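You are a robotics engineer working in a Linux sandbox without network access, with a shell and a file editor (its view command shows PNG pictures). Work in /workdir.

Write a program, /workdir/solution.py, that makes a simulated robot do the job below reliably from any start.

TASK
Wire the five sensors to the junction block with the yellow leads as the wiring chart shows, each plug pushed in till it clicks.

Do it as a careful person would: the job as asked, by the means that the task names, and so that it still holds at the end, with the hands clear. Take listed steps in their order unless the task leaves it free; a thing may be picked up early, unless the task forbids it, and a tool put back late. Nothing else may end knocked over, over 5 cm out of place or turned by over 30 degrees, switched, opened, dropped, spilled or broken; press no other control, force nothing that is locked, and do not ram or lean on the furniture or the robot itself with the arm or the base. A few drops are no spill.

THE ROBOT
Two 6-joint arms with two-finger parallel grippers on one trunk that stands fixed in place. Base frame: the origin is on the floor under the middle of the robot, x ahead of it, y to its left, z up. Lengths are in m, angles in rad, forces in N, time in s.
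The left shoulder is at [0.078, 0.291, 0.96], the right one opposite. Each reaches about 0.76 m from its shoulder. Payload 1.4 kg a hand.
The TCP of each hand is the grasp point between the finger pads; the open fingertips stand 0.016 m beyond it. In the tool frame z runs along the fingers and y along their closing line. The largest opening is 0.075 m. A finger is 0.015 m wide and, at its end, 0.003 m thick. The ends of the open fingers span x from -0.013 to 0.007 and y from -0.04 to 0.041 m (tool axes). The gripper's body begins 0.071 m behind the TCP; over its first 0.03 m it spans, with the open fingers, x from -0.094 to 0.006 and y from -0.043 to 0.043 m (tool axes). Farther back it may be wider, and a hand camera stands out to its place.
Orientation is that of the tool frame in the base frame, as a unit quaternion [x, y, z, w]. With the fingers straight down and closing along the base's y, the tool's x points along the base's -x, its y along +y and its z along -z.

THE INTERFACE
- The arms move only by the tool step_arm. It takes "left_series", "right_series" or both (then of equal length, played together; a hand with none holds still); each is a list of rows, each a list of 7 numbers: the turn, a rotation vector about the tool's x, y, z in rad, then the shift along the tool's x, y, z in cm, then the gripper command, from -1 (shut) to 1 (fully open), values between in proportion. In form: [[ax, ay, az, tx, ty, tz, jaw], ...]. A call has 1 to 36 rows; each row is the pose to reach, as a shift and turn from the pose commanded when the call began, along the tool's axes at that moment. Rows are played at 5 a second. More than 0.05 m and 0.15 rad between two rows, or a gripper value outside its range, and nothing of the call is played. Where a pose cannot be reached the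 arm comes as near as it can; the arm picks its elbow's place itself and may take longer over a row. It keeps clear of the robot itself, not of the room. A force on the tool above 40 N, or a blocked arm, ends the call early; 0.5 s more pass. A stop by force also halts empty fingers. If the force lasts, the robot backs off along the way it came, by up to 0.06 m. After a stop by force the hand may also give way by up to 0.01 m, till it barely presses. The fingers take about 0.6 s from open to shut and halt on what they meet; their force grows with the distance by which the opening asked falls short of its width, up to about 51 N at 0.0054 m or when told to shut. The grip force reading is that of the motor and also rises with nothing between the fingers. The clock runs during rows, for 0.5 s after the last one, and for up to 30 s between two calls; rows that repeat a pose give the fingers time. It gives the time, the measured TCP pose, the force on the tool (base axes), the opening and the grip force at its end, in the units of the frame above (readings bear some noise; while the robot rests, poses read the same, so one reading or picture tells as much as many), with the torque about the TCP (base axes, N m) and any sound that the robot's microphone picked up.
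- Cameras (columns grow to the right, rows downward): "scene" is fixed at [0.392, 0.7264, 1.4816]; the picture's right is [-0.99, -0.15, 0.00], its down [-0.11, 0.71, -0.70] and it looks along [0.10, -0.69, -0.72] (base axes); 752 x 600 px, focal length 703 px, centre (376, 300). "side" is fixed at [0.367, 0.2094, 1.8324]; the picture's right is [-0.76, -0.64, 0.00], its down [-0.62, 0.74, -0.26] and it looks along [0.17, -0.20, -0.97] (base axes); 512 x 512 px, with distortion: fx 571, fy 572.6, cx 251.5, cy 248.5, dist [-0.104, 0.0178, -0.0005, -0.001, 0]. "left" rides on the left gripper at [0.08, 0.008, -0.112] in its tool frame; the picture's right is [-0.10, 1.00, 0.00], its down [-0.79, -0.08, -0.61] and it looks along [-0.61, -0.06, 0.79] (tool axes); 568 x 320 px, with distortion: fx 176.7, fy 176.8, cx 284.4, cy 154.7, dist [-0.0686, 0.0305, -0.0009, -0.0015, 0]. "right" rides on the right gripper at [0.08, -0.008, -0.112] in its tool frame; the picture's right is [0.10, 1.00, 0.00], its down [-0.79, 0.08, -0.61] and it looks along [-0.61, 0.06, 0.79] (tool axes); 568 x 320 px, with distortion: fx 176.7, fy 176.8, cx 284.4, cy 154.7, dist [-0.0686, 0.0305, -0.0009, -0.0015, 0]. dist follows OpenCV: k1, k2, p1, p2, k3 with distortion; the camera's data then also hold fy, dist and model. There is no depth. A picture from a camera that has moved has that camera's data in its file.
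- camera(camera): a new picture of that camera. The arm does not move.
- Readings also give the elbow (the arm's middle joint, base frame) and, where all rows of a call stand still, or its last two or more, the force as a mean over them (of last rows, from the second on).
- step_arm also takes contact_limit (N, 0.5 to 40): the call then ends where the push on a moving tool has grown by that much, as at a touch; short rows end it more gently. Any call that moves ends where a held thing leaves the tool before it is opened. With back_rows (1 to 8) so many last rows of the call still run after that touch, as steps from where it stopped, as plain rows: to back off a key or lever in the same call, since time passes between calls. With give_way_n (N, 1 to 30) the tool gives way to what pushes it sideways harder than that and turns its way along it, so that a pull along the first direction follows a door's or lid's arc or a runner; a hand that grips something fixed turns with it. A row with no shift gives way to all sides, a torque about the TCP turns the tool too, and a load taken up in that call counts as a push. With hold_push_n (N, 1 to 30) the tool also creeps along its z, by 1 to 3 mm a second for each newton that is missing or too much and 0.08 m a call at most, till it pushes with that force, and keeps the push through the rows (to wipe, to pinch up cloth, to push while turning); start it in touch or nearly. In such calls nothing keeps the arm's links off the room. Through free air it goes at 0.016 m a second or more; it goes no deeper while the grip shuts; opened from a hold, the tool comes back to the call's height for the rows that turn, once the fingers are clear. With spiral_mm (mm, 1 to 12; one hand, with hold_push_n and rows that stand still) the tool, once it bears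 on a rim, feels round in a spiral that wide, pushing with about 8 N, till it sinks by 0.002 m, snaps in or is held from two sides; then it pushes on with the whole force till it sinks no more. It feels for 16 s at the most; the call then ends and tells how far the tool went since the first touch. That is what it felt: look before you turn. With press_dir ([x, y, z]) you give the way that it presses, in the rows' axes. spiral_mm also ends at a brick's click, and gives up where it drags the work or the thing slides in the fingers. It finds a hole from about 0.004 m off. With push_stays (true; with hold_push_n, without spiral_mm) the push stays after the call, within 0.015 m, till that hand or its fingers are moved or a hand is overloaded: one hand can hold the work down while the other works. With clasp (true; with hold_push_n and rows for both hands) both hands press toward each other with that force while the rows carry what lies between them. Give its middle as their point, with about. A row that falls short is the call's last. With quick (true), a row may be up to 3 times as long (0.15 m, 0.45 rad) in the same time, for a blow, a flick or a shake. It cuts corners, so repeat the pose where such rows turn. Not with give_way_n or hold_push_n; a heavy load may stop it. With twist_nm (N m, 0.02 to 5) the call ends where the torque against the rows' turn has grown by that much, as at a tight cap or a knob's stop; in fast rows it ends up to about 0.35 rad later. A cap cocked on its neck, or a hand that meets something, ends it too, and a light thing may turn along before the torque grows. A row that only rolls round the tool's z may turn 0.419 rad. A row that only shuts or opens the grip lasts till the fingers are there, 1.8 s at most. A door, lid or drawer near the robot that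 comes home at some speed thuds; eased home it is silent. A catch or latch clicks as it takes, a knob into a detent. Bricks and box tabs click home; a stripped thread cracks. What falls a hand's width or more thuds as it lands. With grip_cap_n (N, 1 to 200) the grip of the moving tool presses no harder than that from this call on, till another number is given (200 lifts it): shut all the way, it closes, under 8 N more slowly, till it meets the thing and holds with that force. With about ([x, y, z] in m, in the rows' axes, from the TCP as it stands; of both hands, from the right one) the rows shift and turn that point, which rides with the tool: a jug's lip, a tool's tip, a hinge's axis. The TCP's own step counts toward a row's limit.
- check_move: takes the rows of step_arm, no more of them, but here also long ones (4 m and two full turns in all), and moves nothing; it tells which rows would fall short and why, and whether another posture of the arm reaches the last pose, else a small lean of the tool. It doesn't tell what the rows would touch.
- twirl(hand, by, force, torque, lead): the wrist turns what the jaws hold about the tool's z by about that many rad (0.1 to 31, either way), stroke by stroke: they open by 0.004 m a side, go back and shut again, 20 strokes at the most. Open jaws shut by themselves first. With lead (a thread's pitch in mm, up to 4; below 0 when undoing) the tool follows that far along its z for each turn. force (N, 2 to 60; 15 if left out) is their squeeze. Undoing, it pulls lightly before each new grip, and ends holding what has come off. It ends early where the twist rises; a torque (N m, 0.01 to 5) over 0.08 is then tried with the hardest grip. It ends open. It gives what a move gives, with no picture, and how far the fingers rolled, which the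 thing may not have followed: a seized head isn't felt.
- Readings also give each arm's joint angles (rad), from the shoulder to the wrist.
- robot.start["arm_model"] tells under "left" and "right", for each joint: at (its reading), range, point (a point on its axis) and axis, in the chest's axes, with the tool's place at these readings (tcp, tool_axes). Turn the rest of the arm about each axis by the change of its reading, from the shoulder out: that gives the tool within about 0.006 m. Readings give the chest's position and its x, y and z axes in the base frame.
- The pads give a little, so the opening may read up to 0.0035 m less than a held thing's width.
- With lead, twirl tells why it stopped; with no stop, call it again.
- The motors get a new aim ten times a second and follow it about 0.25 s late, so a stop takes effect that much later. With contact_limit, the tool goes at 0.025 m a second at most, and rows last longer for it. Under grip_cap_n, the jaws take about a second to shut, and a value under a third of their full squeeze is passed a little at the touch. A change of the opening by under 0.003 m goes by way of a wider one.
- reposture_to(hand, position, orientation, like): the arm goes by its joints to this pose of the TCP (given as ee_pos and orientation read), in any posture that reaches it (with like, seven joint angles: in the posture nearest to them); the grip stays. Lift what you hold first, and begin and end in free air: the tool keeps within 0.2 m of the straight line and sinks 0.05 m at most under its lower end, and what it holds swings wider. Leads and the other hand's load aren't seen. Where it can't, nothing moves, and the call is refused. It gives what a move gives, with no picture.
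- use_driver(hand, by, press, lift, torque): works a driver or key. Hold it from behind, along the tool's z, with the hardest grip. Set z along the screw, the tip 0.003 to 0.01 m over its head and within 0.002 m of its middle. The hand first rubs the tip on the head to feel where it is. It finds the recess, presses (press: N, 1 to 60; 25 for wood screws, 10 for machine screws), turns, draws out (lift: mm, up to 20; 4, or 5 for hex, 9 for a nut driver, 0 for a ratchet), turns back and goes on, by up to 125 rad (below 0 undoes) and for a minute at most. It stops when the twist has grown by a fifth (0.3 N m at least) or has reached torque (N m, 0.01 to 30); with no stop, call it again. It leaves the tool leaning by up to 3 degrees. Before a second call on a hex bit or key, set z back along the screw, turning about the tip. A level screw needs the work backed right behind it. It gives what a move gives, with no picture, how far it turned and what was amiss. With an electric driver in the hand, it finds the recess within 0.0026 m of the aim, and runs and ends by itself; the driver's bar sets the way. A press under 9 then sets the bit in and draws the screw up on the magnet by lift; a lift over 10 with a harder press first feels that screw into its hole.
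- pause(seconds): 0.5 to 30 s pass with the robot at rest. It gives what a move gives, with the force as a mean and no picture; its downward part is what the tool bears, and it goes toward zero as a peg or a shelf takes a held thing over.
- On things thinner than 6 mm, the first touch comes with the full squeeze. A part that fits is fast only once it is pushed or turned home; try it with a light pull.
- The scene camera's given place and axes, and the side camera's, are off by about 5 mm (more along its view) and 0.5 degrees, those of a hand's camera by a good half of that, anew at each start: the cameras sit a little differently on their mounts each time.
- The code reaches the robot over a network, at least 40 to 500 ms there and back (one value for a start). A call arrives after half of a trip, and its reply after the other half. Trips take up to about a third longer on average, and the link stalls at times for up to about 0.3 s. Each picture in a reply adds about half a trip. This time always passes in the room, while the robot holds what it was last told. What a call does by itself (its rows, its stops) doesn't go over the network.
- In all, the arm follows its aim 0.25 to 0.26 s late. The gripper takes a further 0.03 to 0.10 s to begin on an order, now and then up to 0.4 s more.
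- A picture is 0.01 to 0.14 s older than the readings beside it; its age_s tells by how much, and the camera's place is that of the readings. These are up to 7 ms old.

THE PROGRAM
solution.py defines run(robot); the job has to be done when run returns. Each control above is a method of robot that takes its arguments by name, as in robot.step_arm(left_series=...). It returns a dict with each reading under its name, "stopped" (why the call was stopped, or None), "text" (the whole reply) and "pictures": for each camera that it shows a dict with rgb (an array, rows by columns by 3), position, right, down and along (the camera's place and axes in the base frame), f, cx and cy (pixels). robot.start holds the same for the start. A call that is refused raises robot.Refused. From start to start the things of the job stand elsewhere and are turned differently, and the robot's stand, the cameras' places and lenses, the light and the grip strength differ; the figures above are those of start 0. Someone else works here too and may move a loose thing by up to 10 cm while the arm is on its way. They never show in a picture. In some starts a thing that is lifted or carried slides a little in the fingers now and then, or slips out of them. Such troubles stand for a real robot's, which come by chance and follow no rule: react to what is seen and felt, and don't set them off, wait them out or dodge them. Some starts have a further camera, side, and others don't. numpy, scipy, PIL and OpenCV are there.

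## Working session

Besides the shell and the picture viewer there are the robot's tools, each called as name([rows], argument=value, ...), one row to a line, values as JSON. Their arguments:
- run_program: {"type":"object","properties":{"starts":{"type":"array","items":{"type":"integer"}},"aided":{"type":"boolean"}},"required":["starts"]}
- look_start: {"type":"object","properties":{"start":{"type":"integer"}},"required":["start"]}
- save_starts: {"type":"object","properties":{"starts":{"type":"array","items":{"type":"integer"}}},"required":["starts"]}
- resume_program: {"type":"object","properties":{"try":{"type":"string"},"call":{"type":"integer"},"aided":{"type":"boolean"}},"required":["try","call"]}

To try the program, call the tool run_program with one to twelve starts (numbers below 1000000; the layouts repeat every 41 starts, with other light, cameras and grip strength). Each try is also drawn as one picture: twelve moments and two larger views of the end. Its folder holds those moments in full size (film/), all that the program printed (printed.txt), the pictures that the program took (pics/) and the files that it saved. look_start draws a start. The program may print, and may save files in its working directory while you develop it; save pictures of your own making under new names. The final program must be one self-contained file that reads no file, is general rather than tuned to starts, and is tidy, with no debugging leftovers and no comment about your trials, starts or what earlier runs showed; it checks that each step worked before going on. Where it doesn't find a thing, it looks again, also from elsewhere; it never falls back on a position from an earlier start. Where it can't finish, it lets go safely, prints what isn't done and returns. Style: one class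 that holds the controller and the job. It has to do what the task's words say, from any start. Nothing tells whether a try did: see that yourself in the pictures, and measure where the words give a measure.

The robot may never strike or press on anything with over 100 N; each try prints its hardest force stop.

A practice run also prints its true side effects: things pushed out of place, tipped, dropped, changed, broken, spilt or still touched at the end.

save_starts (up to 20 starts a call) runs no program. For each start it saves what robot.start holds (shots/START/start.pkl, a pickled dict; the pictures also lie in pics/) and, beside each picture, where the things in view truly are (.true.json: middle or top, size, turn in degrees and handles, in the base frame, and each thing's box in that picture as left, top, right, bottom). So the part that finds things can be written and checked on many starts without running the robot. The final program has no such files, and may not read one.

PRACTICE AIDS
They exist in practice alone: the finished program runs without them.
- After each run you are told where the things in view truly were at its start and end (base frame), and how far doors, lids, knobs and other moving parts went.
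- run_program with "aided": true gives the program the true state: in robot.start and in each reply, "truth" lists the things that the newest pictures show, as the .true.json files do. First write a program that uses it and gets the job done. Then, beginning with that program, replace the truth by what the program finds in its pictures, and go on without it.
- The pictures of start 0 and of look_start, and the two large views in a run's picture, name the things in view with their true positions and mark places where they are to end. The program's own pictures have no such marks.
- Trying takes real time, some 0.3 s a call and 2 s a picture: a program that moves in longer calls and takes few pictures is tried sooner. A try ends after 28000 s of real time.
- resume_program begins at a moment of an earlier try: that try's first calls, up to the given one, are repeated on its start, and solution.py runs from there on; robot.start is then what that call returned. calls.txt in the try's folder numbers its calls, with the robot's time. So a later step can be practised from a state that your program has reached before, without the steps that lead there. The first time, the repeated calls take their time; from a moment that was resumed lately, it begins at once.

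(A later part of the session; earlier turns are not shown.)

```bash
cd /workdir; cat src/00_head.py src/20_move.py
```

```text
"""Wire five sensors to the junction block as the wiring chart shows."""
import contextlib
import functools
import itertools
from types import SimpleNamespace as Record

import cv2
import numpy as np
from scipy.optimize import least_squares, linear_sum_assignment
from scipy.spatial.transform import Rotation

HANDS = {"left": 1, "right": -1}
UP = np.array([0.0, 0.0, 1.0])
MM = 0.001

COLOURS = {"blue": (35, 90, 195), "red": (195, 35, 40), "purple": (135, 70, 185),
           "orange": (240, 120, 30), "green": (35, 135, 65), "yellow": (215, 205, 35),
           "white": (235, 235, 235), "dark": (50, 50, 53), "steel": (160, 165, 170),
           "wood": (175, 145, 105)}
YELLOW, WHITE, DARK, STEEL, WOOD = range(5, 10)

# The mounting plate in mm, from the mouth of the middle port: x away from the labels, y along it.
# The sensors bear stripes of the first five colours. WALLS are spots on the far faces.
PORT_Y = (84, 42, 0, -42, -84)
SENSOR_Y = (305, 235, 165, -185, -275)
SENSOR_X, SENSOR_Z, PLATE_Z, TABLE_Z = 2, 8, -26, -32
SOCKETS = np.array([(0, y, 0) for y in PORT_Y] + [(SENSOR_X, y, SENSOR_Z) for y in SENSOR_Y]) * MM
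PORTS, SENSORS = range(5), range(5, 10)
WALLS = np.array([(22.2, y, -23) for y in PORT_Y] + [(19.7, y, -19) for y in SENSOR_Y]) * MM
NAMES = [f"port {p + 1}" for p in PORTS] + [f"the {c} sensor" for c in list(COLOURS)[:YELLOW]]

# The chart in mm, from the middle of its foot: x to the right, y up the leaning card.
CARD, CARD_LEAN = np.array([(-210, 0, -150, 210, 300, 0)]) * MM, np.radians(30)
SQUARE_X, DIGIT_X, ROW_Y = -178, 136, (32, 75, 118, 161, 204)
DIGITS = (((-3, 8), (1, 12), (1, -12)),
          ((-6, 5), (-5, 10), (0, 12), (5, 10), (5, 5), (-5, -9), (-5, -12), (5, -12)),
          ((-6, 7), (-4, 11), (0, 12), (5, 10), (5, 4), (0, 1), (6, -2), (5, -10), (0, -12),
           (-5, -10), (-6, -5)),
          ((3, -12), (3, 12), (0, 12), (-7, -7), (7, -7)),
          ((5, 12), (-5, 12), (-5, 1), (0, 4), (6, 1), (5, -10), (0, -12), (-5, -10), (-6, -6)))

# A plug from its tip back, in mm: where each part begins and ends, its radius and its look.
BLACK, METAL, CABLE = range(3)
PLUG = ((0, 10, 2.2, METAL), (10, 19, 6.3, METAL), (19, 40.5, 5.8, BLACK), (40.5, 51, 3.1, BLACK),
        (51, 59, 2, CABLE))
PLUG_RADIUS, PIN_RADIUS, CABLE_RADIUS, LEAD = 0.0065, 0.0022, 0.002, 0.504
PIN, WAIST, GRIP, TAIL = 0.010, 0.028, 0.033, 0.051

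# The hand in its tool frame.
FINGER_APEX = np.array([0.006, 0.0387, 0.0145])
FINGER = np.array([(7, 0, 15), (-4, 0, 15), (7, 3, 15), (7, 0, -60), (7, 30, -50),
                   (-94, 0, -50)]) * MM
HOOKS = np.array([(0, 0, 0), (-90, 0, -100), (87, 0, -135)]) * MM
WRIST = np.array([-0.044, 0, -0.12])
AJAR, PINCH, CRUISE = 0.022, 0.0075, 0.16
LIGHT, GENTLE, FIRM = 3, 6, 200

# The trunk and the arms' pedestals as boxes, from the chest.
TRUNK = np.array([(-0.2, -0.44, -0.2, 0.16, 0.44, -0.097), (0, 0.25, -0.2, 0.11, 0.35, 0.04),
                  (0, -0.35, -0.2, 0.11, -0.25, 0.04)])
JOINT_STIFFNESS = np.array([80, 80, 80, 12, 12, 12])
JOINT_LAG = np.array([0.005, 0.012, 0.009, 0.010, 0.009, 0.007])

# What is calibrated for each arm, and the spread expected of it.
BASE, OFFSET, SAG, MOUNT, LOCAL = (slice(0, 3), slice(3, 9), slice(9, 13), slice(13, 19),
                                   slice(19, 25))
SPREAD = np.r_[[0.012] * 3, 0.015, 0.01, 0.015, 0.035, 0.025, 0.05, [0.008] * 4,
               [0.003] * 3, [0.007] * 3, [0.0012] * 3, [0.004] * 3]


def unit(v):
    v = np.asarray(v, float)
    return v / np.maximum(np.linalg.norm(v, axis=-1, keepdims=True), 1e-12)


def distance(a, b):
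    return np.linalg.norm(np.subtract(a, b), axis=-1)


def turn(v):
    return Rotation.from_rotvec(v).as_matrix()


def pose(rotation, position):
    matrix = np.eye(4)
    matrix[:3, :3], matrix[:3, 3] = rotation, position
    return matrix


def axes(z, x):
    """The rotation with this z axis and its x axis nearest to x."""
    z = unit(z)
    x = unit(np.asarray(x, float) - np.dot(x, z) * z)
    return np.column_stack([x, np.cross(z, x), z])


def nudge(v):
    """A pose from a shift and a rotation vector."""
    return pose(turn(v[3:]), v[:3])


def between(a, b):
    """The shift and rotation vector that lead from pose a to pose b, in a's axes."""
    step = np.linalg.inv(a) @ b
    return np.r_[step[:3, 3], Rotation.from_matrix(step[:3, :3]).as_rotvec()]


def apply(matrix, points):
    return np.asarray(points, float) @ matrix[:3, :3].T + matrix[:3, 3]


def shifted(matrix, by):
    return pose(matrix[:3, :3], matrix[:3, 3] + by)


def gap(points, boxes):
    """The distance of each point from each box (low corner, high corner); negative inside."""
    out = np.maximum(boxes[:, :3] - points[:, None], points[:, None] - boxes[:, 3:])
    return np.linalg.norm(np.maximum(out, 0), axis=2) + np.minimum(out.max(2), 0)


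def project(view, points, place=None):
    """Pixels of world points; what lies behind the camera lands far outside the picture."""
    place = view.pose if place is None else place
    local = (np.asarray(points, float) - place[:3, 3]) @ place[:3, :3]
    depth = np.maximum(local[..., 2], 1e-5)
    x, y = np.clip(local[..., 0] / depth, -3, 3), np.clip(local[..., 1] / depth, -3, 3)
    k1, k2, p1, p2, k3 = view.dist
    r = x * x + y * y
    gain = 1 + r * (k1 + r * (k2 + r * k3))
    u = x * gain + 2 * p1 * x * y + p2 * (r + 2 * x * x)
    v = y * gain + p1 * (r + 2 * y * y) + 2 * p2 * x * y
    return np.stack([view.K[0, 0] * u + view.K[0, 2], view.K[1, 1] * v + view.K[1, 2]], -1)


def sight(view, pixels):
    """Unit directions of pixels in the world."""
    pixels = np.asarray(pixels, float)
    flat = cv2.undistortPointsIter(pixels.reshape(-1, 1, 2), view.K, view.dist, None, None,
                                   (3, 30, 1e-8)).reshape(-1, 2)
    rays = np.c_[flat, np.ones(len(flat))] @ view.pose[:3, :3].T
    return unit(rays).reshape(pixels.shape[:-1] + (3,))


def at_height(view, pixels, z):
    rays, eye = sight(view, pixels), view.pose[:3, 3]
    return eye + rays * (z - eye[2]) / np.minimum(rays[..., 2:], -1e-3)


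def sample(image, pixels, outside=0.0):
    """The image at a 2-D array of pixels."""
    pixels = np.clip(pixels, -10, 5000).astype(np.float32)
    return cv2.remap(image, pixels[..., 0], pixels[..., 1], cv2.INTER_LINEAR,
                     borderValue=(outside,) * 4)


def blur(image, sigma):
    return cv2.GaussianBlur(image, (0, 0), sigma)


def ramp(value, low, high):
    return np.clip((value - low) / (high - low), 0, 1)


class Wiring:
    """The controller of both arms and the wiring job."""

    def __init__(self, robot):
        self.robot = robot
        self.reading = dict(robot.start)
        self.links = {hand: self.measure_links(hand) for hand in HANDS}
        self.error = {hand: np.zeros(len(SPREAD)) for hand in HANDS}
        self.doubt = {hand: np.diag(SPREAD ** 2) for hand in HANDS}
        self.aim = {hand: self.joints(hand) for hand in HANDS}
        self.load = {hand: np.zeros(6) for hand in HANDS}
        self.pull = {hand: np.zeros(6) for hand in HANDS}
        self.sounds = []
        self.fixed_at = dict(self.aim)
        self.jaw = {hand: 0.075 for hand in HANDS}
        self.pattern = self.plug_pattern()
        self.plate = None
        self.table = None
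        self.chart = None
        self.chart_home = None
        self.chart_place = None
        self.cameras = {}
        self.empty = {}
        self.wiring = {}
        self.seated = set()
        self.wall_misses = np.zeros(len(WALLS))
        self.layout = None

    # -------------------------------------------------------------------- motion

    def note(self, reply):
        self.reading = reply
        self.sounds += str(reply.get("heard", "")).replace(",", " ").split()
        return reply

    def force(self, hand):
        return np.array(self.reading.get(hand + "_mean force",
                                         self.reading[hand + "_contact_force"]))

    def rows(self, hand, origin, postures):
        origin = self.forward(hand, origin)
        moves = [between(origin, self.forward(hand, q)) for q in postures]
        return {hand + "_series": [np.r_[m[3:], 100 * m[:3], self.jaw[hand] / 0.0375 - 1].tolist()
                                   for m in moves]}

    def relax(self, hand):
        """Command the arm to be where it is, so that its command is known again."""
        here = self.read_pose(hand)
        self.aim[hand] = self.joints(hand)
        self.load[hand] = self.pull[hand] = np.zeros(6)
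        for away in (0, 0.005, 0.015):
            goal = shifted(here, [away, 0, away])
            try:
                self.note(self.robot.reposture_to(
                    hand=hand, position=goal[:3, 3].tolist(),
                    orientation=Rotation.from_matrix(goal[:3, :3]).as_quat().tolist(),
                    like=list(self.reading[hand + "_joint angles"])))
            except self.robot.Refused:
                continue
            self.aim[hand] = self.inverse(hand, goal)
            return

    def play(self, hand, postures, **options):
        """Command these postures in turn, in steps short enough; True if all were played."""
        path = [self.aim[hand]]
        for goal in postures:
            start = path[-1]
            for count in itertools.count(1):
                steps = [start + (goal - start) * k / count for k in range(count + 1)]
                tools = [self.forward(hand, q) for q in steps]
                moves = np.array([between(a, b) for a, b in zip(tools, tools[1:])])
                if (np.linalg.norm(moves.reshape(-1, 2, 3), axis=2) < (0.04, 0.14)).all():
                    break
            path += steps[1:]
        for first in range(0, len(path) - 1, 36):
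            part = path[first:first + 37]
            reply = self.note(self.robot.step_arm(**self.rows(hand, part[0], part[1:]), **options))
            self.aim[hand] = part[-1]
            if reply["stopped"] or "out of reach" in reply["text"]:
                for stopped in HANDS if reply["stopped"] else [hand]:
                    self.relax(stopped)
                return False
        return True

    def set_jaw(self, hand, opening, rows=2, **options):
        self.jaw[hand] = opening
        return self.play(hand, [self.aim[hand]] * rows, **options)

    @staticmethod
    def lag(q):
        """How far each joint trails its command through friction."""
        return JOINT_LAG * [1, 0.55 + 1.1 * max(np.sin(q[1]), 0), 1, 1, 1, 1]

    def strain(self, hand, q, push, point):
        """How far the commands must lead the soft joints for a point of the tool to push so."""
        return self.jacobian(hand, q, point).T @ push / JOINT_STIFFNESS

    def glide(self, hand, goal, step=0.02, push=(0, 0, 0), point=(0, 0, 0), urge=2.0, **options):
        """Take the tool along a straight line, at its end pushing with a point of it.

        Each joint's command leads by its friction; a joint that fell short before leads by more,
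        up to urge times as much.
        """
        q = self.joints(hand)
        start = self.tool(hand)
        move = between(start, goal)
        before = self.load[hand]
        after = self.pull[hand] + self.strain(hand, self.posture(hand, goal), push, point)
        count = int(np.ceil(max(np.linalg.norm(move[:3]) / step, np.linalg.norm(move[3:]) / 0.1,
                                np.abs(after - before).max() / 0.015, 1)))
        lead, path = self.aim[hand] - q - before, []
        for k in range(1, count + 1):
            ahead = self.posture(hand, start @ nudge(move * k / count))
            way, lag = np.sign(ahead - q), self.lag(ahead)
            share = ramp(np.abs(ahead - q) * count, 0.0005, 0.002)
            lead = np.clip(lead + share * (way * np.maximum(way * lead, 0.7 * lag) - lead),
                           -urge * lag, urge * lag)
            path.append(ahead + lead + before + (after - before) * k / count)
            q = ahead
        self.load[hand] = after
        return self.play(hand, path + path[-1:], **options)

    def settle(self, hand, goal, point, within, tries=4):
        """Close in on a pose until a point of the tool is within these x, y, z bounds of it.

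        With a plug in the hand, what the joints trail by beyond their friction is the pull of
        its cable, and is made up for.
        """
        for _ in range(tries):
            if (np.abs(apply(goal, point) - apply(self.tool(hand), point)) < within).all():
                break
            if self.holds_plug(hand):
                lag = self.lag(self.joints(hand))
                lead = self.aim[hand] - self.joints(hand) - self.load[hand]
                pull = self.pull[hand] + lead - np.clip(lead, -1.5 * lag, 1.5 * lag)
                self.load[hand] = self.pull[hand] = np.clip(pull, -7 * lag, 7 * lag)
            self.glide(hand, goal, 0.008)

    def route(self, hand, goal, height):
        """Postures up to this height over the plate, across, and down."""
        first, last = self.joints(hand), self.nearest_posture(hand, goal)
        if self.parked(hand):
            first[0] = 0.6 * HANDS[hand]
        ends = np.array([self.tool(hand, first)[:3, 3], goal[:3, 3]])
        tops = np.c_[ends[:, :2], np.maximum(ends[:, 2], self.plate[2, 3] + height)]
        count = int(max(np.linalg.norm(tops[1] - tops[0]) / 0.035,
                        np.abs(last - first).max() / 0.12)) + 2
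        rise, fall = ((tops - ends)[:, 2] / 0.035 + 2).astype(int)
        stations = [(0, p) for p in np.linspace(ends[0], tops[0], rise)[1:-1]]
        stations += zip(np.linspace(0, 1, count), np.linspace(*tops, count))
        stations += [(1, p) for p in np.linspace(tops[1], ends[1], fall)[1:-1]]
        path = []
        for share, place in stations:
            rotation = self.tool(hand, first + share * (last - first))[:3, :3]
            path.append(self.nearest_posture(hand, pose(rotation, place)))
        return path + [last]

    def feel(self, hand, tools):
        """Go through these poses in short steps; False as soon as something tugs at the hand."""
        for tool in tools:
            first, last = self.aim[hand], self.nearest_posture(hand, tool)
            way = distance(*(apply(self.forward(hand, q), HOOKS) for q in (first, last))).max()
            for q in np.linspace(first, last, int(way / 0.02) + 2)[1:]:
                self.play(hand, [q])
                lever = self.tool(hand)[:3, 3] - self.links[hand].foot
                if np.linalg.norm(np.cross(lever, self.force(hand))) > 2.8:
                    return False
        return True

    def get_clear(self, hand, toward):
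        """Raise the hand higher than the loops reach, and a little toward a place.

        Where a loop tugs at its heel or at its camera, the hand tips that down to shed it.
        """
        tool, nod = self.tool(hand), 0
        aside = (toward - tool[:3, 3]) * [1, 1, 0]
        aside *= 0.1 / max(np.linalg.norm(aside), 0.1)
        tools = [shifted(tool, (self.table + height - tool[2, 3]) * UP + share * aside)
                 for height, share in ((0.14, 0), (0.19, 0.3), (0.25, 1))]
        for _ in range(5):
            if self.feel(hand, tools):
                return
            tool = self.tool(hand)
            wrist, side = apply(tool, WRIST) - 0.03 * UP, tool[:3, 1]
            at_heel = side @ self.reading[hand + "_ft_torque"] > -0.05 * self.force(hand)[2]
            nod = -nod or (1.2 if at_heel else -1.2)
            self.p('SHED', nod, self.on_plate(tool[:3, 3]), self.force(hand), self.reading[hand + '_ft_torque']); [self.look(c, tag='caught') for c in self.cameras]  #DEV
            rotation = turn(nod * side) @ axes(-UP, np.cross(UP, side))
            tipped = pose(rotation, wrist - rotation @ WRIST)
            tools = [shifted(tool, -0.02 * UP)] + [
                shifted(tipped, max(self.table + height - wrist[2], 0) * UP)
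                for height in (0.22, 0.32, 0.42)]

    def travel(self, hand, goal, height=CRUISE, onward=()):
        """Take the hand to a pose, and on to these postures; True if it got there.

        Where the finished leads' loops stand, it goes straight down, and up by feel.
        """
        self.load[hand] = self.pull[hand] = np.zeros(6)
        leaves, enters = (tool[2, 3] < self.table + 0.08 and self.tangle(tool) > 0
                          for tool in (self.tool(hand), goal))
        if leaves:
            self.p('CLEAR', round(self.tangle(self.tool(hand)), 1))  #DEV
            self.get_clear(hand, goal[:3, 3])
        path = self.route(hand, goal, max(height, CRUISE) if leaves or enters else height)
        path += onward
        return self.play(hand, path + path[-1:])

    def parked(self, hand):
        return HANDS[hand] * self.joints(hand)[0] > 1.5

    def park(self, hand):
        """Swing an arm out to its side, clear of the other arm and of the cameras' views."""
        ahead, aside = (np.array([HANDS[hand] * swing, -0.1, 0.15, 1.35, 0, 0])
                        for swing in (0.6, 1.75))
        if self.plate is None:
            self.play(hand, [ahead, aside])
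        elif not self.parked(hand):
            self.travel(hand, self.tool(hand, ahead), 0.2, [aside])
```

```bash
cd /workdir; cat src/70_job.py
```

```text
    # ----------------------------------------------------------------------- the job

    def calibrate(self, hand, views, aside):
        """Look at the plate from three poses; True if the arm's errors have become known."""
        side = HANDS[hand]
        out = max(0.0, 0.33 - self.plate[0, 3])
        for place, z, x in (((out, (aside + 0.02) * side, 0.14), (0.3, 0, -1), (-1, 0, 0)),
                            ((out / 2, aside * side, 0.09), (0.3, 0.1 * side, -1), (0, side, 0)),
                            ((out, aside * side, 0.12), (0.7, -0.3 * side, -1), (-1, 0, 0))):
            self.travel(hand, pose(axes(z, x), apply(self.plate, place)), 0.1)
            views.append(self.look(hand))
            self.p('calibrate', hand, views[-1].fixed, np.round(views[-1].support))  #DEV
        self.stretch(hand)
        done = sum(view.fixed for view in views) >= 2 and self.fix_fingers(views)
        self.park(hand)
        return done

    def stretch(self, hand):
        """Look at the plate's far end, which shows how the arm sags at full stretch."""
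        foot = self.links[hand].foot
        out = unit((apply(self.plate, [0, -0.3 * HANDS[hand], 0]) - foot) * [1, 1, 0])
        place = (foot + 0.68 * out) * [1, 1, 0] + (self.plate[2, 3] + 0.08) * UP
        self.travel(hand, pose(axes(0.5 * out - UP, -out), place), 0.1)
        self.look(hand)
        self.p('stretch', hand, self.log[-1]['view']['fixed'], np.round(self.log[-1]['view']['support']))  #DEV

    def look_ahead(self, hand):
        """A view from a hand held high before the robot."""
        self.play(hand, [np.array([0, -0.1, 0.15, 0.9, 0, 0])] * 2)
        view = self.look(hand, fix=False)
        self.park(hand)
        return view

    def prepare(self):
        """Find the plate, calibrate the arms and cameras on it and read the chart.

        Gives what could not be found, or None.
        """
        start = {name: self.view_of(name, picture)
                 for name, picture in self.robot.start["pictures"].items()}
        views = {hand: [start[hand]] for hand in HANDS}
        for hand in HANDS:
            self.relax(hand)
            self.park(hand)
            views[hand].append(self.look(hand, fix=False))
        fixed = [self.look(name) for name in ("scene", "side") if name in start]
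        if not any(map(self.find_plate, itertools.chain(fixed, map(self.look_ahead, HANDS)))):
            return "the junction block"
        for view in fixed:
            found = self.register(view, np.diag([0.008, 0.008, 0.012] + [0.012] * 3) ** 2)
            if found:
                view.pose = self.cameras[view.name] = view.pose @ nudge(found[0])
                self.empty[view.name] = self.above_sockets(view)
        if not all(any(self.calibrate(hand, views[hand], aside) for aside in (0.14, 0.2, 0.1))
                   for hand in HANDS):
            return "the block and the fingertips in the hands' cameras"
        views = fixed + [view for hand in HANDS for view in views[hand] if view.fixed]
        if self.read_chart(views) or self.read_chart(
                views + [view for hand in HANDS for view in self.look_from(hand, 0.8, [0.1])]):
            return None
        return "the wiring chart"

    def open_spots(self, plug, height):
        """Spots on the table beside the plate that a plug's lead is long enough for."""
        spots = apply(self.plate, [(x, y, TABLE_Z * MM + height) for x in (0.085, 0.11, 0.14, 0.17)
                                   for y in np.arange(-0.38, 0.43, 0.04)])
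        return spots[distance(spots, plug.other) < LEAD * (0.88 if plug.tied else 1.2)]

    def plan_place(self, hand, style, plug, socket):
        """A clear place where a hand can lay a plug so that it can be taken to its socket."""
        plain = self.styles("plug")[0]
        style = Record(**{**vars(style), "lean": 0, "yaw": np.pi * round(style.yaw / np.pi),
                          "tilt": np.clip(style.tilt, -0.5, 0.4)})
        places = [Record(waist=spot, way=turn(angle * UP) @ self.plate[:3, 0])
                  for spot in self.open_spots(plug, PLUG_RADIUS)
                  for angle in np.radians(np.arange(75, 286, 15))]
        held = self.grip_pose(places[0], plain)[1]
        able = [other for other in HANDS if self.plan_pivot(other, held, socket)]
        for place, clutter in zip(places, self.clutter(self.layout.views, places)):
            place.goal = self.grip_pose(place, style)[0]
            tangle = self.tangle(place.goal) + self.tangle(self.grip_pose(place, plain)[0])
            place.cost = (4 * distance(place.waist, plug.waist) + 10 * clutter + 0.4 * tangle
                          - 0.3 * place.way @ (plug.way + unit(place.waist - plug.other)))
        best = None
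        for place in sorted(places, key=lambda place: place.cost):
            if best and best.cost < place.cost:
                break
            if able and self.room(hand, place.goal) > 0.004:
                grips = [self.grip_pose(Record(waist=place.waist, way=turn(a * UP) @ place.way),
                                        plain)[0] for a in (0.3, -0.3)]
                room = max(min(self.room(other, grip) for grip in grips) for other in able)
                place.cost += 60 * max(0.005 - room, 0)
                best = place if not best or place.cost < best.cost else best
        return best

    def remote(self, plug, pushed=0.0):
        """Whether a plug, if its cable pushed it on by so much, lies too far out for a grip."""
        if not plug or plug.socket is not None:
            return False
        plug = Record(waist=plug.waist + pushed * plug.way, way=plug.way)
        square = [style for style in self.styles("shift") if abs(np.sin(style.yaw)) < 0.3]
        return self.on_plate(plug.waist)[0] > 0.15 and not any(
            self.plan_grip(hand, plug, square) for hand in HANDS)

    def tow(self, hand, far):
        """Raise a held plug high over the plate, so that its lead draws its far end in."""
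        foot = self.links[hand].foot
        for y in np.linspace(far.waist[1], foot[1], 20):
            place = np.array([max(self.plate[0, 3] - 0.08, 0.3), y, self.table + 0.42])
            out = unit((place - foot) * [1, 1, 0])
            goal = pose(axes(out - 0.8 * UP, -out), place)
            if self.room(hand, goal) > 0.005:
                self.p('tow', self.on_plate(far.waist), self.on_plate(place))  #DEV
                self.travel(hand, goal)
                self.look('scene', tag='tow')  #DEV
                return

    def plug_in(self, plug, socket, tries):
        """Take a lying plug to its socket. None if there is no way to, else whether it clicked."""
        options = []
        for hand in HANDS:
            style = self.plan_grip(hand, plug, self.styles("plug"))
            plan = style and self.plan_pivot(hand, self.grip_pose(plug, style)[1], socket)
            if plan:
                across = max(0, -HANDS[hand] * self.mouth(socket)[1])
                options.append((style.cost + plan.cost + 3 * across, hand, style))
        if not options or (tries < 6 and self.remote(plug.mate)):
            return None
        _, hand, style = sorted(options)[tries // 4 % len(options)]
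        self.p('PLUG', socket, self.on_plate(plug.waist), plug.way, (hand, style.yaw, style.tilt, style.lean))  #DEV
        held = self.pick(hand, plug, style)
        if not held:
            return False
        self.report(hand, held, 'lifted')  #DEV
        held, height = self.see_held([self.look(hand)], held), 0.02
        self.report(hand, held, 'seen')  #DEV
        plan = self.plan_pivot(hand, held, socket)
        self.p('pivot plan', plan and (int(plan.wall), plan.azimuth, plan.angle))  #DEV
        if plan and held.match > 0.14 and abs(distance(held.tip, held.pinch) - GRIP) < 0.006:
            self.lift(hand, plug)
            upright, height = self.pivot(hand, held, plan), CRUISE
            held = upright or self.turned(held, plan.angle)
            if upright and self.seat(hand, upright, socket):
                self.seated.add(socket)
                self.let_go(hand)
                self.wall_misses /= 2
                plug.waist, plug.checked = self.mouth(socket), False
                return True
            self.wall_misses[plan.wall] += 1
        place = self.plan_place(hand, style, plug, socket) or Record(
            waist=plug.waist, goal=self.grip_pose(plug, style)[0])
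        self.p('ASIDE', self.on_plate(place.waist), self.opening(hand))  #DEV
        self.lay_down(hand, held, place.goal, height)
        plug.waist, plug.checked = place.waist, False
        return False

    def lift(self, hand, plug):
        """Lift a plug toward its lead's other end, so that this stays where it is."""
        slack = 0.1 * ramp(distance(plug.waist, plug.other), 0.3, 0.45)
        self.travel(hand, shifted(self.tool(hand), 0.14 * UP + slack * unit(plug.other - plug.waist)),
                    -np.inf)

    def shift(self, plug, socket, tries):
        """Take a plug to a better place. None if there is no way to, else whether it was done."""
        styles = {hand: self.plan_grip(hand, plug, self.styles("shift", tries)) for hand in HANDS}
        for hand in sorted((hand for hand in HANDS if styles[hand]), key=lambda h: styles[h].cost):
            place = self.plan_place(hand, styles[hand], plug, socket)
            if place:
                self.p('SHIFT', self.on_plate(plug.waist), hand, styles[hand], self.on_plate(place.waist), place.way)  #DEV
                held = self.pick(hand, plug, styles[hand])
                if held and self.remote(plug.mate):
                    self.tow(hand, plug.mate)
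                    self.travel(hand, shifted(place.goal, 0.2 * UP))
                if held:
                    self.lay_down(hand, held, place.goal, 0.02)
                    plug.waist, plug.checked = place.waist, False
                return bool(held)
        return None

    def plan_drag(self, hand, plug, spot, styles):
        """The pose to which to pull a spot of a plug's cable, so that it follows into the open."""
        places = []
        for waist in self.open_spots(plug, CABLE_RADIUS):
            way = unit((plug.waist - waist) * [1, 1, 0])
            pull = distance(plug.waist, waist) - spot.length
            end = self.on_plate(waist + spot.length * way)
            if pull > 0.03:
                places.append(Record(waist=waist, way=way, cost=abs(end[0] - 0.11) + 0.25 * pull))
        for place in sorted(places, key=lambda place: place.cost)[:12]:
            style = self.plan_grip(hand, place, styles)
            if style:
                return self.grip_pose(place, style)[0]
        return None

    def drag(self, plug, _, tries):
        """Pull a plug out by its cable. None if there is no way to, else whether it was done."""
        line = plug.line.points
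        spots = [Record(waist=line[k], way=unit(line[k - 1] - line[k + 1]),
                        length=distance(line[k], plug.waist), missed=0)
                 for k in range(2 + tries % 3, len(line) - 1, 3)]
        if plug.line.cost > 14:
            return None
        costs = self.clutter(self.layout.views, spots) + [2 * spot.length for spot in spots]
        for index, hand in itertools.product(np.argsort(costs), HANDS):
            style = self.plan_grip(hand, spots[index], self.styles("cable"))
            goal = style and self.plan_drag(hand, plug, spots[index], [
                other for other in self.styles("cable") if abs(other.yaw - style.yaw) < 1.6])
            if goal is not None:
                self.p('DRAG', self.on_plate(plug.waist), hand, style, self.on_plate(spots[index].waist), self.on_plate(goal[:3, 3]))  #DEV
                held = self.pick_cable(hand, spots[index], style)
                if held:
                    self.lay_down(hand, held, goal, -0.01)
                    plug.checked = False
                return bool(held)
        return None

    def next_plugs(self):
        """The plugs that may go in next, each with its socket.

        A begun lead is finished first. The inner sensors and the leads nearest to the block come
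        before the others, which the loops of the finished leads then leave in the open.
        """
        plugs = [end for end in self.layout.ends if end.real and end.socket is None]
        if any(end.socket is not None for end in self.layout.ends) or not plugs:
            return [(plug, self.wiring[plug.mate.socket]) for plug in plugs if plug.tied]
        sensor = min(set(SENSORS) - self.seated, key=lambda s: abs(SOCKETS[s, 1]))
        first = min(plugs, key=lambda plug: (not plug.mate) + np.sum(
            np.abs(self.on_plate([plug.waist, plug.other])) @ [1, 0.25, 0]))
        lead = sorted(filter(None, (first, first.mate)),
                      key=lambda plug: plug.waist[1] * SOCKETS[sensor, 1])
        return sorted(zip(lead, (self.wiring[sensor], sensor)), key=lambda end: self.remote(end[0]))

    def advance(self, tries, failures):
        """Do one step toward the next click; True if it worked. Failures bring other steps first."""
        plugs = self.next_plugs()[::-1 if failures // 6 % 2 else 1]
        steps = [(self.shift, end) for end in plugs[1:] if tries < 6
                 and self.remote(end[0], pushed=0.12) and not self.remote(end[0])]
        first = (None, None, self.shift, self.drag)[failures % 4]
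        order = sorted((self.plug_in, self.shift, self.drag), key=lambda step: step != first)
        for step, (plug, socket) in steps + [(step, end) for end in plugs for step in order]:
            done = step(plug, socket, tries)
            if done is not None:
                return done
        return False

    def wire(self):
        """Plug in lead after lead, for as long as that makes headway."""
        self.free_leads()
        tries = failures = most = 0
        views = self.inspect()
        while tries < 24 and len(self.seated) < len(SOCKETS):
            self.survey(views, closely=failures > 1)
            failures = 0 if self.layout and self.advance(tries, failures) else failures + 1
            views = self.inspect()
            tries = 0 if len(self.seated) > most else tries + 1
            most = max(most, len(self.seated))

    def withdraw(self):
        """Put down what the hands still hold, and park them."""
        for hand in HANDS:
            if self.plate is not None and not self.parked(hand):
                self.relax(hand)
                if self.jaw[hand] <= PINCH:
                    tool = self.tool(hand)
                    self.glide(hand, shifted(tool, (self.table + 0.02 - tool[2, 3]) * UP),
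                               contact_limit=15)
                self.let_go(hand)
            self.park(hand)

    def work(self):
        """Do the job, and say what is left of it."""
        try:
            missing = self.prepare()
            if missing:
                print(f"Could not make out {missing}.")
            else:
                self.wire()
        except self.robot.Refused as refusal:
            print(f"The robot refused a move: {refusal}")
            with contextlib.suppress(self.robot.Refused):
                self.withdraw()
        left = [name for socket, name in enumerate(NAMES) if socket not in self.seated]
        print(f"Not plugged in: {', '.join(left)}." if left else "All five sensors are wired.")


def run(robot):
    Wiring(robot).work()
```

```bash
cd /workdir; cat src/50_hand.py
```

```text
    # ------------------------------------------------------------- picking a plug

    def grip_pose(self, plug, style):
        """The pose that grips a lying plug with the fingertips down, and how it is then held."""
        heading = turn(style.yaw * UP) @ plug.way
        rotation = turn(style.lean * heading) @ axes(
            heading * np.sin(style.tilt) - UP * np.cos(style.tilt), heading)
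        point = plug.waist + (WAIST - style.back) * plug.way
        corners = np.vstack([(FINGER[:3] + [-style.toe, style.radius + MM, MM]) * [1, side, 1]
                             for side in (1, -1)]) @ rotation.T + point
        depth = ((corners[:, 2] - self.ground(corners)) / rotation[2, 2]).max()
        pinch = np.array([style.toe, 0, depth])
        way = rotation.T @ heading * np.sign(np.cos(style.yaw))
        return (pose(rotation, point - rotation @ pinch),
                Record(pinch=pinch, way=way, tip=pinch + style.back * way))

    @staticmethod
    def styles(kind, tries=0):
        """Ways to grip, the best first: a plug to plug it in, to shift it or to pull, or a cable."""
        yaws, leans = np.array([0, 0.25, -0.25]), np.array([0, 0.13, -0.13, 0.26, -0.26])
        tilts, back, radius, toe = (0.35, 0.25, 0.12), GRIP, PLUG_RADIUS, 0
        if kind != "plug":
            yaws = np.add.outer([0] if kind == "pull" else [0, np.pi], np.linspace(-1, 1, 9)).ravel()
            tilts, back, radius, toe = (0, 0.4, -0.3, -0.55, -0.8), WAIST, CABLE_RADIUS, -0.006
        if kind in ("shift", "pull"):
            leans, radius = np.r_[leans, 0.38, -0.38], PLUG_RADIUS
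            back = (WAIST, 0.017, 0.036)[tries % 3]
        return sorted((Record(yaw=yaw, tilt=tilt, lean=lean, back=back, radius=radius, toe=toe * tilt,
                              cost=1.5 * abs(np.sin(yaw)) + 1.5 * abs(lean) + abs(tilt - tilts[0]))
                       for yaw, tilt, lean in itertools.product(yaws, tilts, leans)),
                      key=lambda style: style.cost)

    def plan_grip(self, hand, plug, styles):
        """The best of these ways to grip that has room and some reach to spare, or None."""
        best, lowest = None, np.inf
        for style in styles if distance(plug.waist[:2], self.links[hand].foot[:2]) < 0.75 else ():
            if style.cost >= lowest:
                break
            tool, held = self.grip_pose(plug, style)
            cost = style.cost + 3 * max(0.12 - self.margin(hand, self.posture(hand, tool)), 0)
            if cost < lowest and held.pinch[2] < 0.0152 and all(
                    self.room(hand, shifted(tool, up * UP)) > 0.003 for up in (0, 0.03)):
                best, lowest = style, cost
        return best

    def opening(self, hand):
        return self.reading[hand + "_opening"]

    def holds_plug(self, hand):
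        return 0.011 < self.opening(hand) < 0.0142

    def lower(self, hand, goal):
        """Bring the fingertips down in this pose till they touch the table; the pose there."""
        self.settle(hand, shifted(goal, 0.013 * UP), np.zeros(3), (0.0015, 0.0015, 0.004))
        for depth in (0.003, 0.006, 0.009, 0.012):
            self.glide(hand, shifted(goal, -depth * UP), 0.004, urge=1.3)
            height = self.tool(hand)[2, 3] - goal[2, 3]
            if height + depth > 0.0025:
                break
        if height > 0.0025:
            # A finger stands on a cable or on the plate's edge: draw it in and go on down.
            self.p('high', *self.err(hand, goal))  #DEV
            self.glide(hand, shifted(goal, height * UP), urge=0.5)
            self.set_jaw(hand, self.jaw[hand] - 0.006, grip_cap_n=GENTLE)
            self.glide(hand, shifted(goal, -0.002 * UP), 0.003, urge=1)
        self.p('landed', *self.err(hand, goal), self.force(hand))  #DEV
        return shifted(goal, min(height, 0) * UP)

    def approach(self, hand, thing, style, fit):
        """Set the open fingers down around a plug or a cable, guided by the hand's camera.

        Gives the pose there, or None.
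        """
        def goal(height):
            return shifted(self.grip_pose(thing, style)[0], height * UP)

        self.jaw[hand] = (AJAR + 0.016 * abs(np.sin(style.yaw))) / abs(np.cos(style.yaw))
        if not self.travel(hand, goal(0.06)):
            return None
        planned = thing.way
        for height, reach, swing in ((0.025, 0.014, np.pi), (0.013, 0.006, 0.3)):
            view = self.look(hand)
            seen = fit(view, thing.waist, thing.way, reach, swing, 9000)
            self.p('pick fit', self.on_plate(seen.waist), seen.way, seen.match)  #DEV
            if seen.match < 0.25:
                thing.missed += 1
                return None
            if not view.fixed:
                seen.waist = self.fix_height(view, seen.waist, thing.waist)
            thing.waist, thing.way, thing.checked, thing.missed = seen.waist, seen.way, True, 0
            if thing.way @ planned < 0.8 or self.room(hand, goal(0)) < -0.002:
                return None
            self.glide(hand, goal(height))
        if (self.jaw[hand] - AJAR) * abs(style.lean) > 0.003:
            # Wide open, the lower finger of a leaning hand meets the table too early.
            self.lower(hand, goal((self.jaw[hand] - AJAR) * abs(style.lean) / 2))
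            self.set_jaw(hand, AJAR, rows=4, grip_cap_n=GENTLE)
        return self.lower(hand, goal(0))

    def pick(self, hand, plug, style):
        """Grip a lying plug; how it is held, or None."""
        if self.approach(hand, plug, style, self.fit_plug) is None:
            return None
        goal, held = self.grip_pose(plug, style)
        self.set_jaw(hand, PINCH, rows=6, grip_cap_n=GENTLE)
        self.p('gentle', self.opening(hand), *self.err(hand, goal))  #DEV
        self.set_jaw(hand, PINCH, rows=3, grip_cap_n=FIRM)
        self.p('shut', self.opening(hand), self.reading[hand + '_gripper_force'], *self.err(hand, goal))  #DEV
        if not self.holds_plug(hand):
            self.let_go(hand)
            return None
        held.tip = held.tip + held.way * ((goal - self.tool(hand))[:3, 3] @ plug.way)
        self.glide(hand, shifted(goal, 0.03 * UP), 0.01)
        return held

    def pick_cable(self, hand, spot, style):
        """Grip a cable that lies on the table; how it is held, or None."""
        goal = self.approach(hand, spot, style, self.fit_cable)
        if goal is None:
            return None
        self.glide(hand, goal, push=-2 * UP, urge=1)
        self.set_jaw(hand, 0, rows=6, grip_cap_n=2 * GENTLE)
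        self.glide(hand, shifted(goal, 0.02 * UP), 0.01)
        self.p('cable', self.opening(hand)); self.look(hand, False)  #DEV
        if self.opening(hand) < MM:
            self.let_go(hand)
            return None
        return self.grip_pose(spot, style)[1]

    def lay_down(self, hand, held, goal, height):
        """Put what the hand holds on the table, in a pose as for gripping it there."""
        goal = shifted(goal, max(self.table + 0.004 - apply(goal, held.tip)[2], MM) * UP)
        if self.travel(hand, shifted(goal, 0.025 * UP), height):
            self.glide(hand, goal, 0.008)
        self.let_go(hand)

    def let_go(self, hand):
        self.pull[hand] = np.zeros(6)
        self.glide(hand, self.tool(hand), urge=1)
        self.set_jaw(hand, max(AJAR, self.opening(hand) + 0.012), rows=3, grip_cap_n=FIRM)
        self.glide(hand, shifted(self.tool(hand), 0.04 * UP), 0.01)

    # ------------------------------------------------- turning a plug and plugging it in

    def holding(self, held, tip, azimuth, slant=0.0):
        """The tool's pose with a held plug's tip here and its tail slanting away by so much."""
        out = turn(azimuth * UP) @ self.plate[:3, 0]
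        tilt = self.angle(held) - slant
        rotation = axes(out * np.sin(tilt) - UP * np.cos(tilt), -out)
        return pose(rotation, tip - rotation @ held.tip)

    @staticmethod
    def angle(held):
        """The angle between a held plug and the fingers."""
        return np.arctan2(held.way[0], held.way[2])

    @staticmethod
    def turned(held, angle):
        """The held plug once it has turned in the fingers to this angle."""
        way = np.array([np.sin(angle), 0, np.cos(angle)])
        centre = held.pinch - 0.0015 * held.way
        return Record(pinch=centre + 0.0015 * way, way=way,
                      tip=centre + way * np.linalg.norm(held.tip - centre))

    def plan_seat(self, hand, held, socket):
        """The best azimuth from which to plug in, or None."""
        options = []
        for azimuth in np.arange(-1.6, 1.61, 0.2):
            tool = self.holding(held, self.mouth(socket), azimuth)
            room = min(self.room(hand, shifted(tool, -PIN * UP), -15 * UP, held.tip),
                       self.room(hand, shifted(tool, 0.03 * UP)))
            if room > 0.002:
                options.append(Record(azimuth=azimuth,
                                      cost=0.5 * abs(azimuth) + 100 * max(0.012 - room, 0)))
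        return min(options, key=lambda option: option.cost, default=None)

    def pivot_pose(self, held, plan, slant):
        """The pose in which the held plug touches the wall at this slant."""
        clear = max(PIN_RADIUS * np.cos(slant), PLUG_RADIUS * np.cos(slant) - PIN * np.sin(slant))
        return self.holding(self.turned(held, plan.angle + slant),
                            plan.spot + clear * self.plate[:3, 0], plan.azimuth, slant)

    def plan_pivot(self, hand, held, socket):
        """Where and how far to turn a held plug so that it can go into this socket, or None."""
        apart = np.abs(WALLS[:, 1] - SOCKETS[socket, 1])
        walls, tolls = np.flatnonzero(apart < 0.2), 1.5 * apart + 0.3 * self.wall_misses
        for other in self.seated:
            tolls += 0.5 * np.exp(-((WALLS[:, 1] - SOCKETS[other, 1]) / 0.06) ** 2)
        plans = []
        for angle in (0.6, 0.48, 0.38, 0.28, 0.18):
            seat = self.plan_seat(hand, self.turned(held, angle + 0.05), socket)
            for wall, azimuth in itertools.product(walls, (0, 0.25, -0.25) if seat else ()):
                cost = seat.cost + abs(angle - 0.4) + 2 * abs(azimuth) + tolls[wall]
                plans.append(Record(wall=wall, spot=apply(self.plate, WALLS[wall]),
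                                    azimuth=azimuth, angle=angle, cost=cost))
        for plan in sorted(plans, key=lambda plan: plan.cost):
            if all(self.room(hand, self.pivot_pose(held, plan, slant), -3 * self.plate[:3, 0],
                             held.tip) > 0.002 for slant in (self.angle(held) - plan.angle, 0.1)):
                return plan
        return None

    def pivot(self, hand, held, plan):
        """Stand the plug upright in a light grip by pressing it against a wall; how it is held."""
        out, slant = turn(plan.azimuth * UP) @ self.plate[:3, 0], self.angle(held) - plan.angle
        start = self.pivot_pose(held, plan, slant)
        if not self.travel(hand, shifted(start, 0.012 * out + 0.01 * UP)):
            return None
        self.look(hand)
        if not self.holds_plug(hand):
            return None
        self.settle(hand, shifted(start, 0.003 * out), held.tip, (0.004, 0.004, 0.002), 2)
        self.set_jaw(hand, PINCH, rows=4, grip_cap_n=LIGHT)
        flat, gaps = apply(self.pivot_pose(held, plan, 0), held.pinch), [1, 1]
        for push in np.arange(0.8, 6.3, 0.6):
            slant = max(slant - 0.3, 0)
            if not (self.glide(hand, self.pivot_pose(held, plan, slant), 0.003, -push * out, held.tip)
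                    and self.holds_plug(hand)):
                break
            gaps.append((apply(self.tool(hand), held.pinch) - flat) @ out)
            if gaps[-1] < -0.0043 or (gaps[-1] < 0.0005 and gaps[-2] - gaps[-1] < 0.0012):
                break
        self.p('pivot', push, np.round(1000 * np.array(gaps[2:]), 1), self.reading[hand + '_gripper_force'])  #DEV
        self.set_jaw(hand, 0 if self.holds_plug(hand) else PINCH, rows=3, grip_cap_n=FIRM)
        view = self.look(hand, fix=False)
        wall = self.surface(view, plan.spot, self.plate[:3, 0])
        self.report(hand, self.turned(held, plan.angle), 'flat')  #DEV
        self.glide(hand, shifted(self.tool(hand), 0.006 * out), 0.01)
        self.glide(hand, shifted(self.tool(hand), 0.006 * out + 0.04 * UP))
        if not self.holds_plug(hand):
            return None
        return self.report(hand, self.see_held([view, self.look(hand)], self.turned(held, plan.angle), wall), 'walled' if wall else 'unwalled')  #DEV
        return self.see_held([view, self.look(hand)], self.turned(held, plan.angle), wall)

    def press(self, hand, held, rotation, force):
        """Push the held plug down where it stands; how high its tip then is."""
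        goal = pose(rotation, apply(self.tool(hand), held.tip) - rotation @ held.tip)
        self.glide(hand, goal, 0.002, -force * UP, held.tip, urge=1)
        self.p('press', force, np.round(1000 * (apply(self.tool(hand), held.tip) - self.at_mouth), 1), self.force(hand))  #DEV
        return apply(self.tool(hand), held.tip)[2]

    def push_home(self, hand, held, tool):
        """Lower the plug from over its socket, push it in and rock it; True once it clicks."""
        heard, top = len(self.sounds), apply(tool, held.tip)
        for _ in range(3):
            self.settle(hand, shifted(tool, 0.004 * UP), held.tip, (0.0007, 0.0007, 0.002), 3)
            self.look(hand)
            if distance(apply(self.tool(hand), held.tip)[:2], top[:2]) < MM:
                break
        self.glide(hand, shifted(tool, -0.002 * UP), 0.002, urge=1)
        self.look(hand, False); self.report(hand, held, 'touch')  #DEV
        side, depths = tool[:3, 1], []
        for force, nod, roll in ((4, 0, 0), (9, 0, 0), (15, 0, 0), (16, 0.12, 0), (16, -0.12, 0),
                                 (17, 0, 0.1), (17, 0, -0.1), (20, 0, 0)):
            rock = turn(nod * side + roll * np.cross(side, UP))
            depths.append(top[2] - self.press(hand, held, rock @ tool[:3, :3], force))
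            if "snap" in self.sounds[heard:]:
                return True
            if force == 15 and depths[2] < 0.005 and depths[2] - depths[0] < 0.002:
                break
        self.look(hand, False); self.report(hand, held, 'failed')  #DEV
        self.press(hand, held, tool[:3, :3], 1)
        return "snap" in self.sounds[heard:]

    def seat(self, hand, held, socket):
        """Plug in an upright plug, feeling around if its pin misses the hole; True if it clicks."""
        def over(plan, ahead, aside):
            tool = self.holding(held, self.mouth(socket), plan.azimuth)
            return shifted(tool, (ahead * np.cross(tool[:3, 1], UP) + aside * tool[:3, 1]) * MM)

        self.at_mouth = self.mouth(socket)  #DEV
        for height, *offset in ((0.1, 0, 0), (0, -2, 0), (0, 2, 0), (CRUISE, 0, 0), (0, -4, 0),
                                (0, 0, 2), (0, 0, -2)):
            plan = self.plan_seat(hand, held, socket)
            if not plan:
                break
            tool = over(plan, *offset)
            near = distance(tool[:2, 3], self.tool(hand)[:2, 3]) < 0.045
            if not self.travel(hand, shifted(tool, 0.02 * UP), height if near else CRUISE):
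                break
            views = [self.look(hand)]
            self.settle(hand, shifted(tool, 0.008 * UP), held.tip, 0.003, 2)
            seen = self.see_held(views + [self.look(hand)], held)
            self.report(hand, held, 'over'); self.report(hand, seen, 'again')  #DEV
            if not self.holds_plug(hand) or seen.match < 0.14:
                break
            if distance(seen.tip, held.tip) > 0.003:
                held, plan = seen, self.plan_seat(hand, seen, socket)
                if not plan:
                    break
                tool = over(plan, 0, 0)
                self.glide(hand, shifted(tool, 0.01 * UP))
            if self.push_home(hand, held, tool):
                return True
            self.glide(hand, shifted(self.tool(hand), 0.02 * UP), 0.005)
        return False
```

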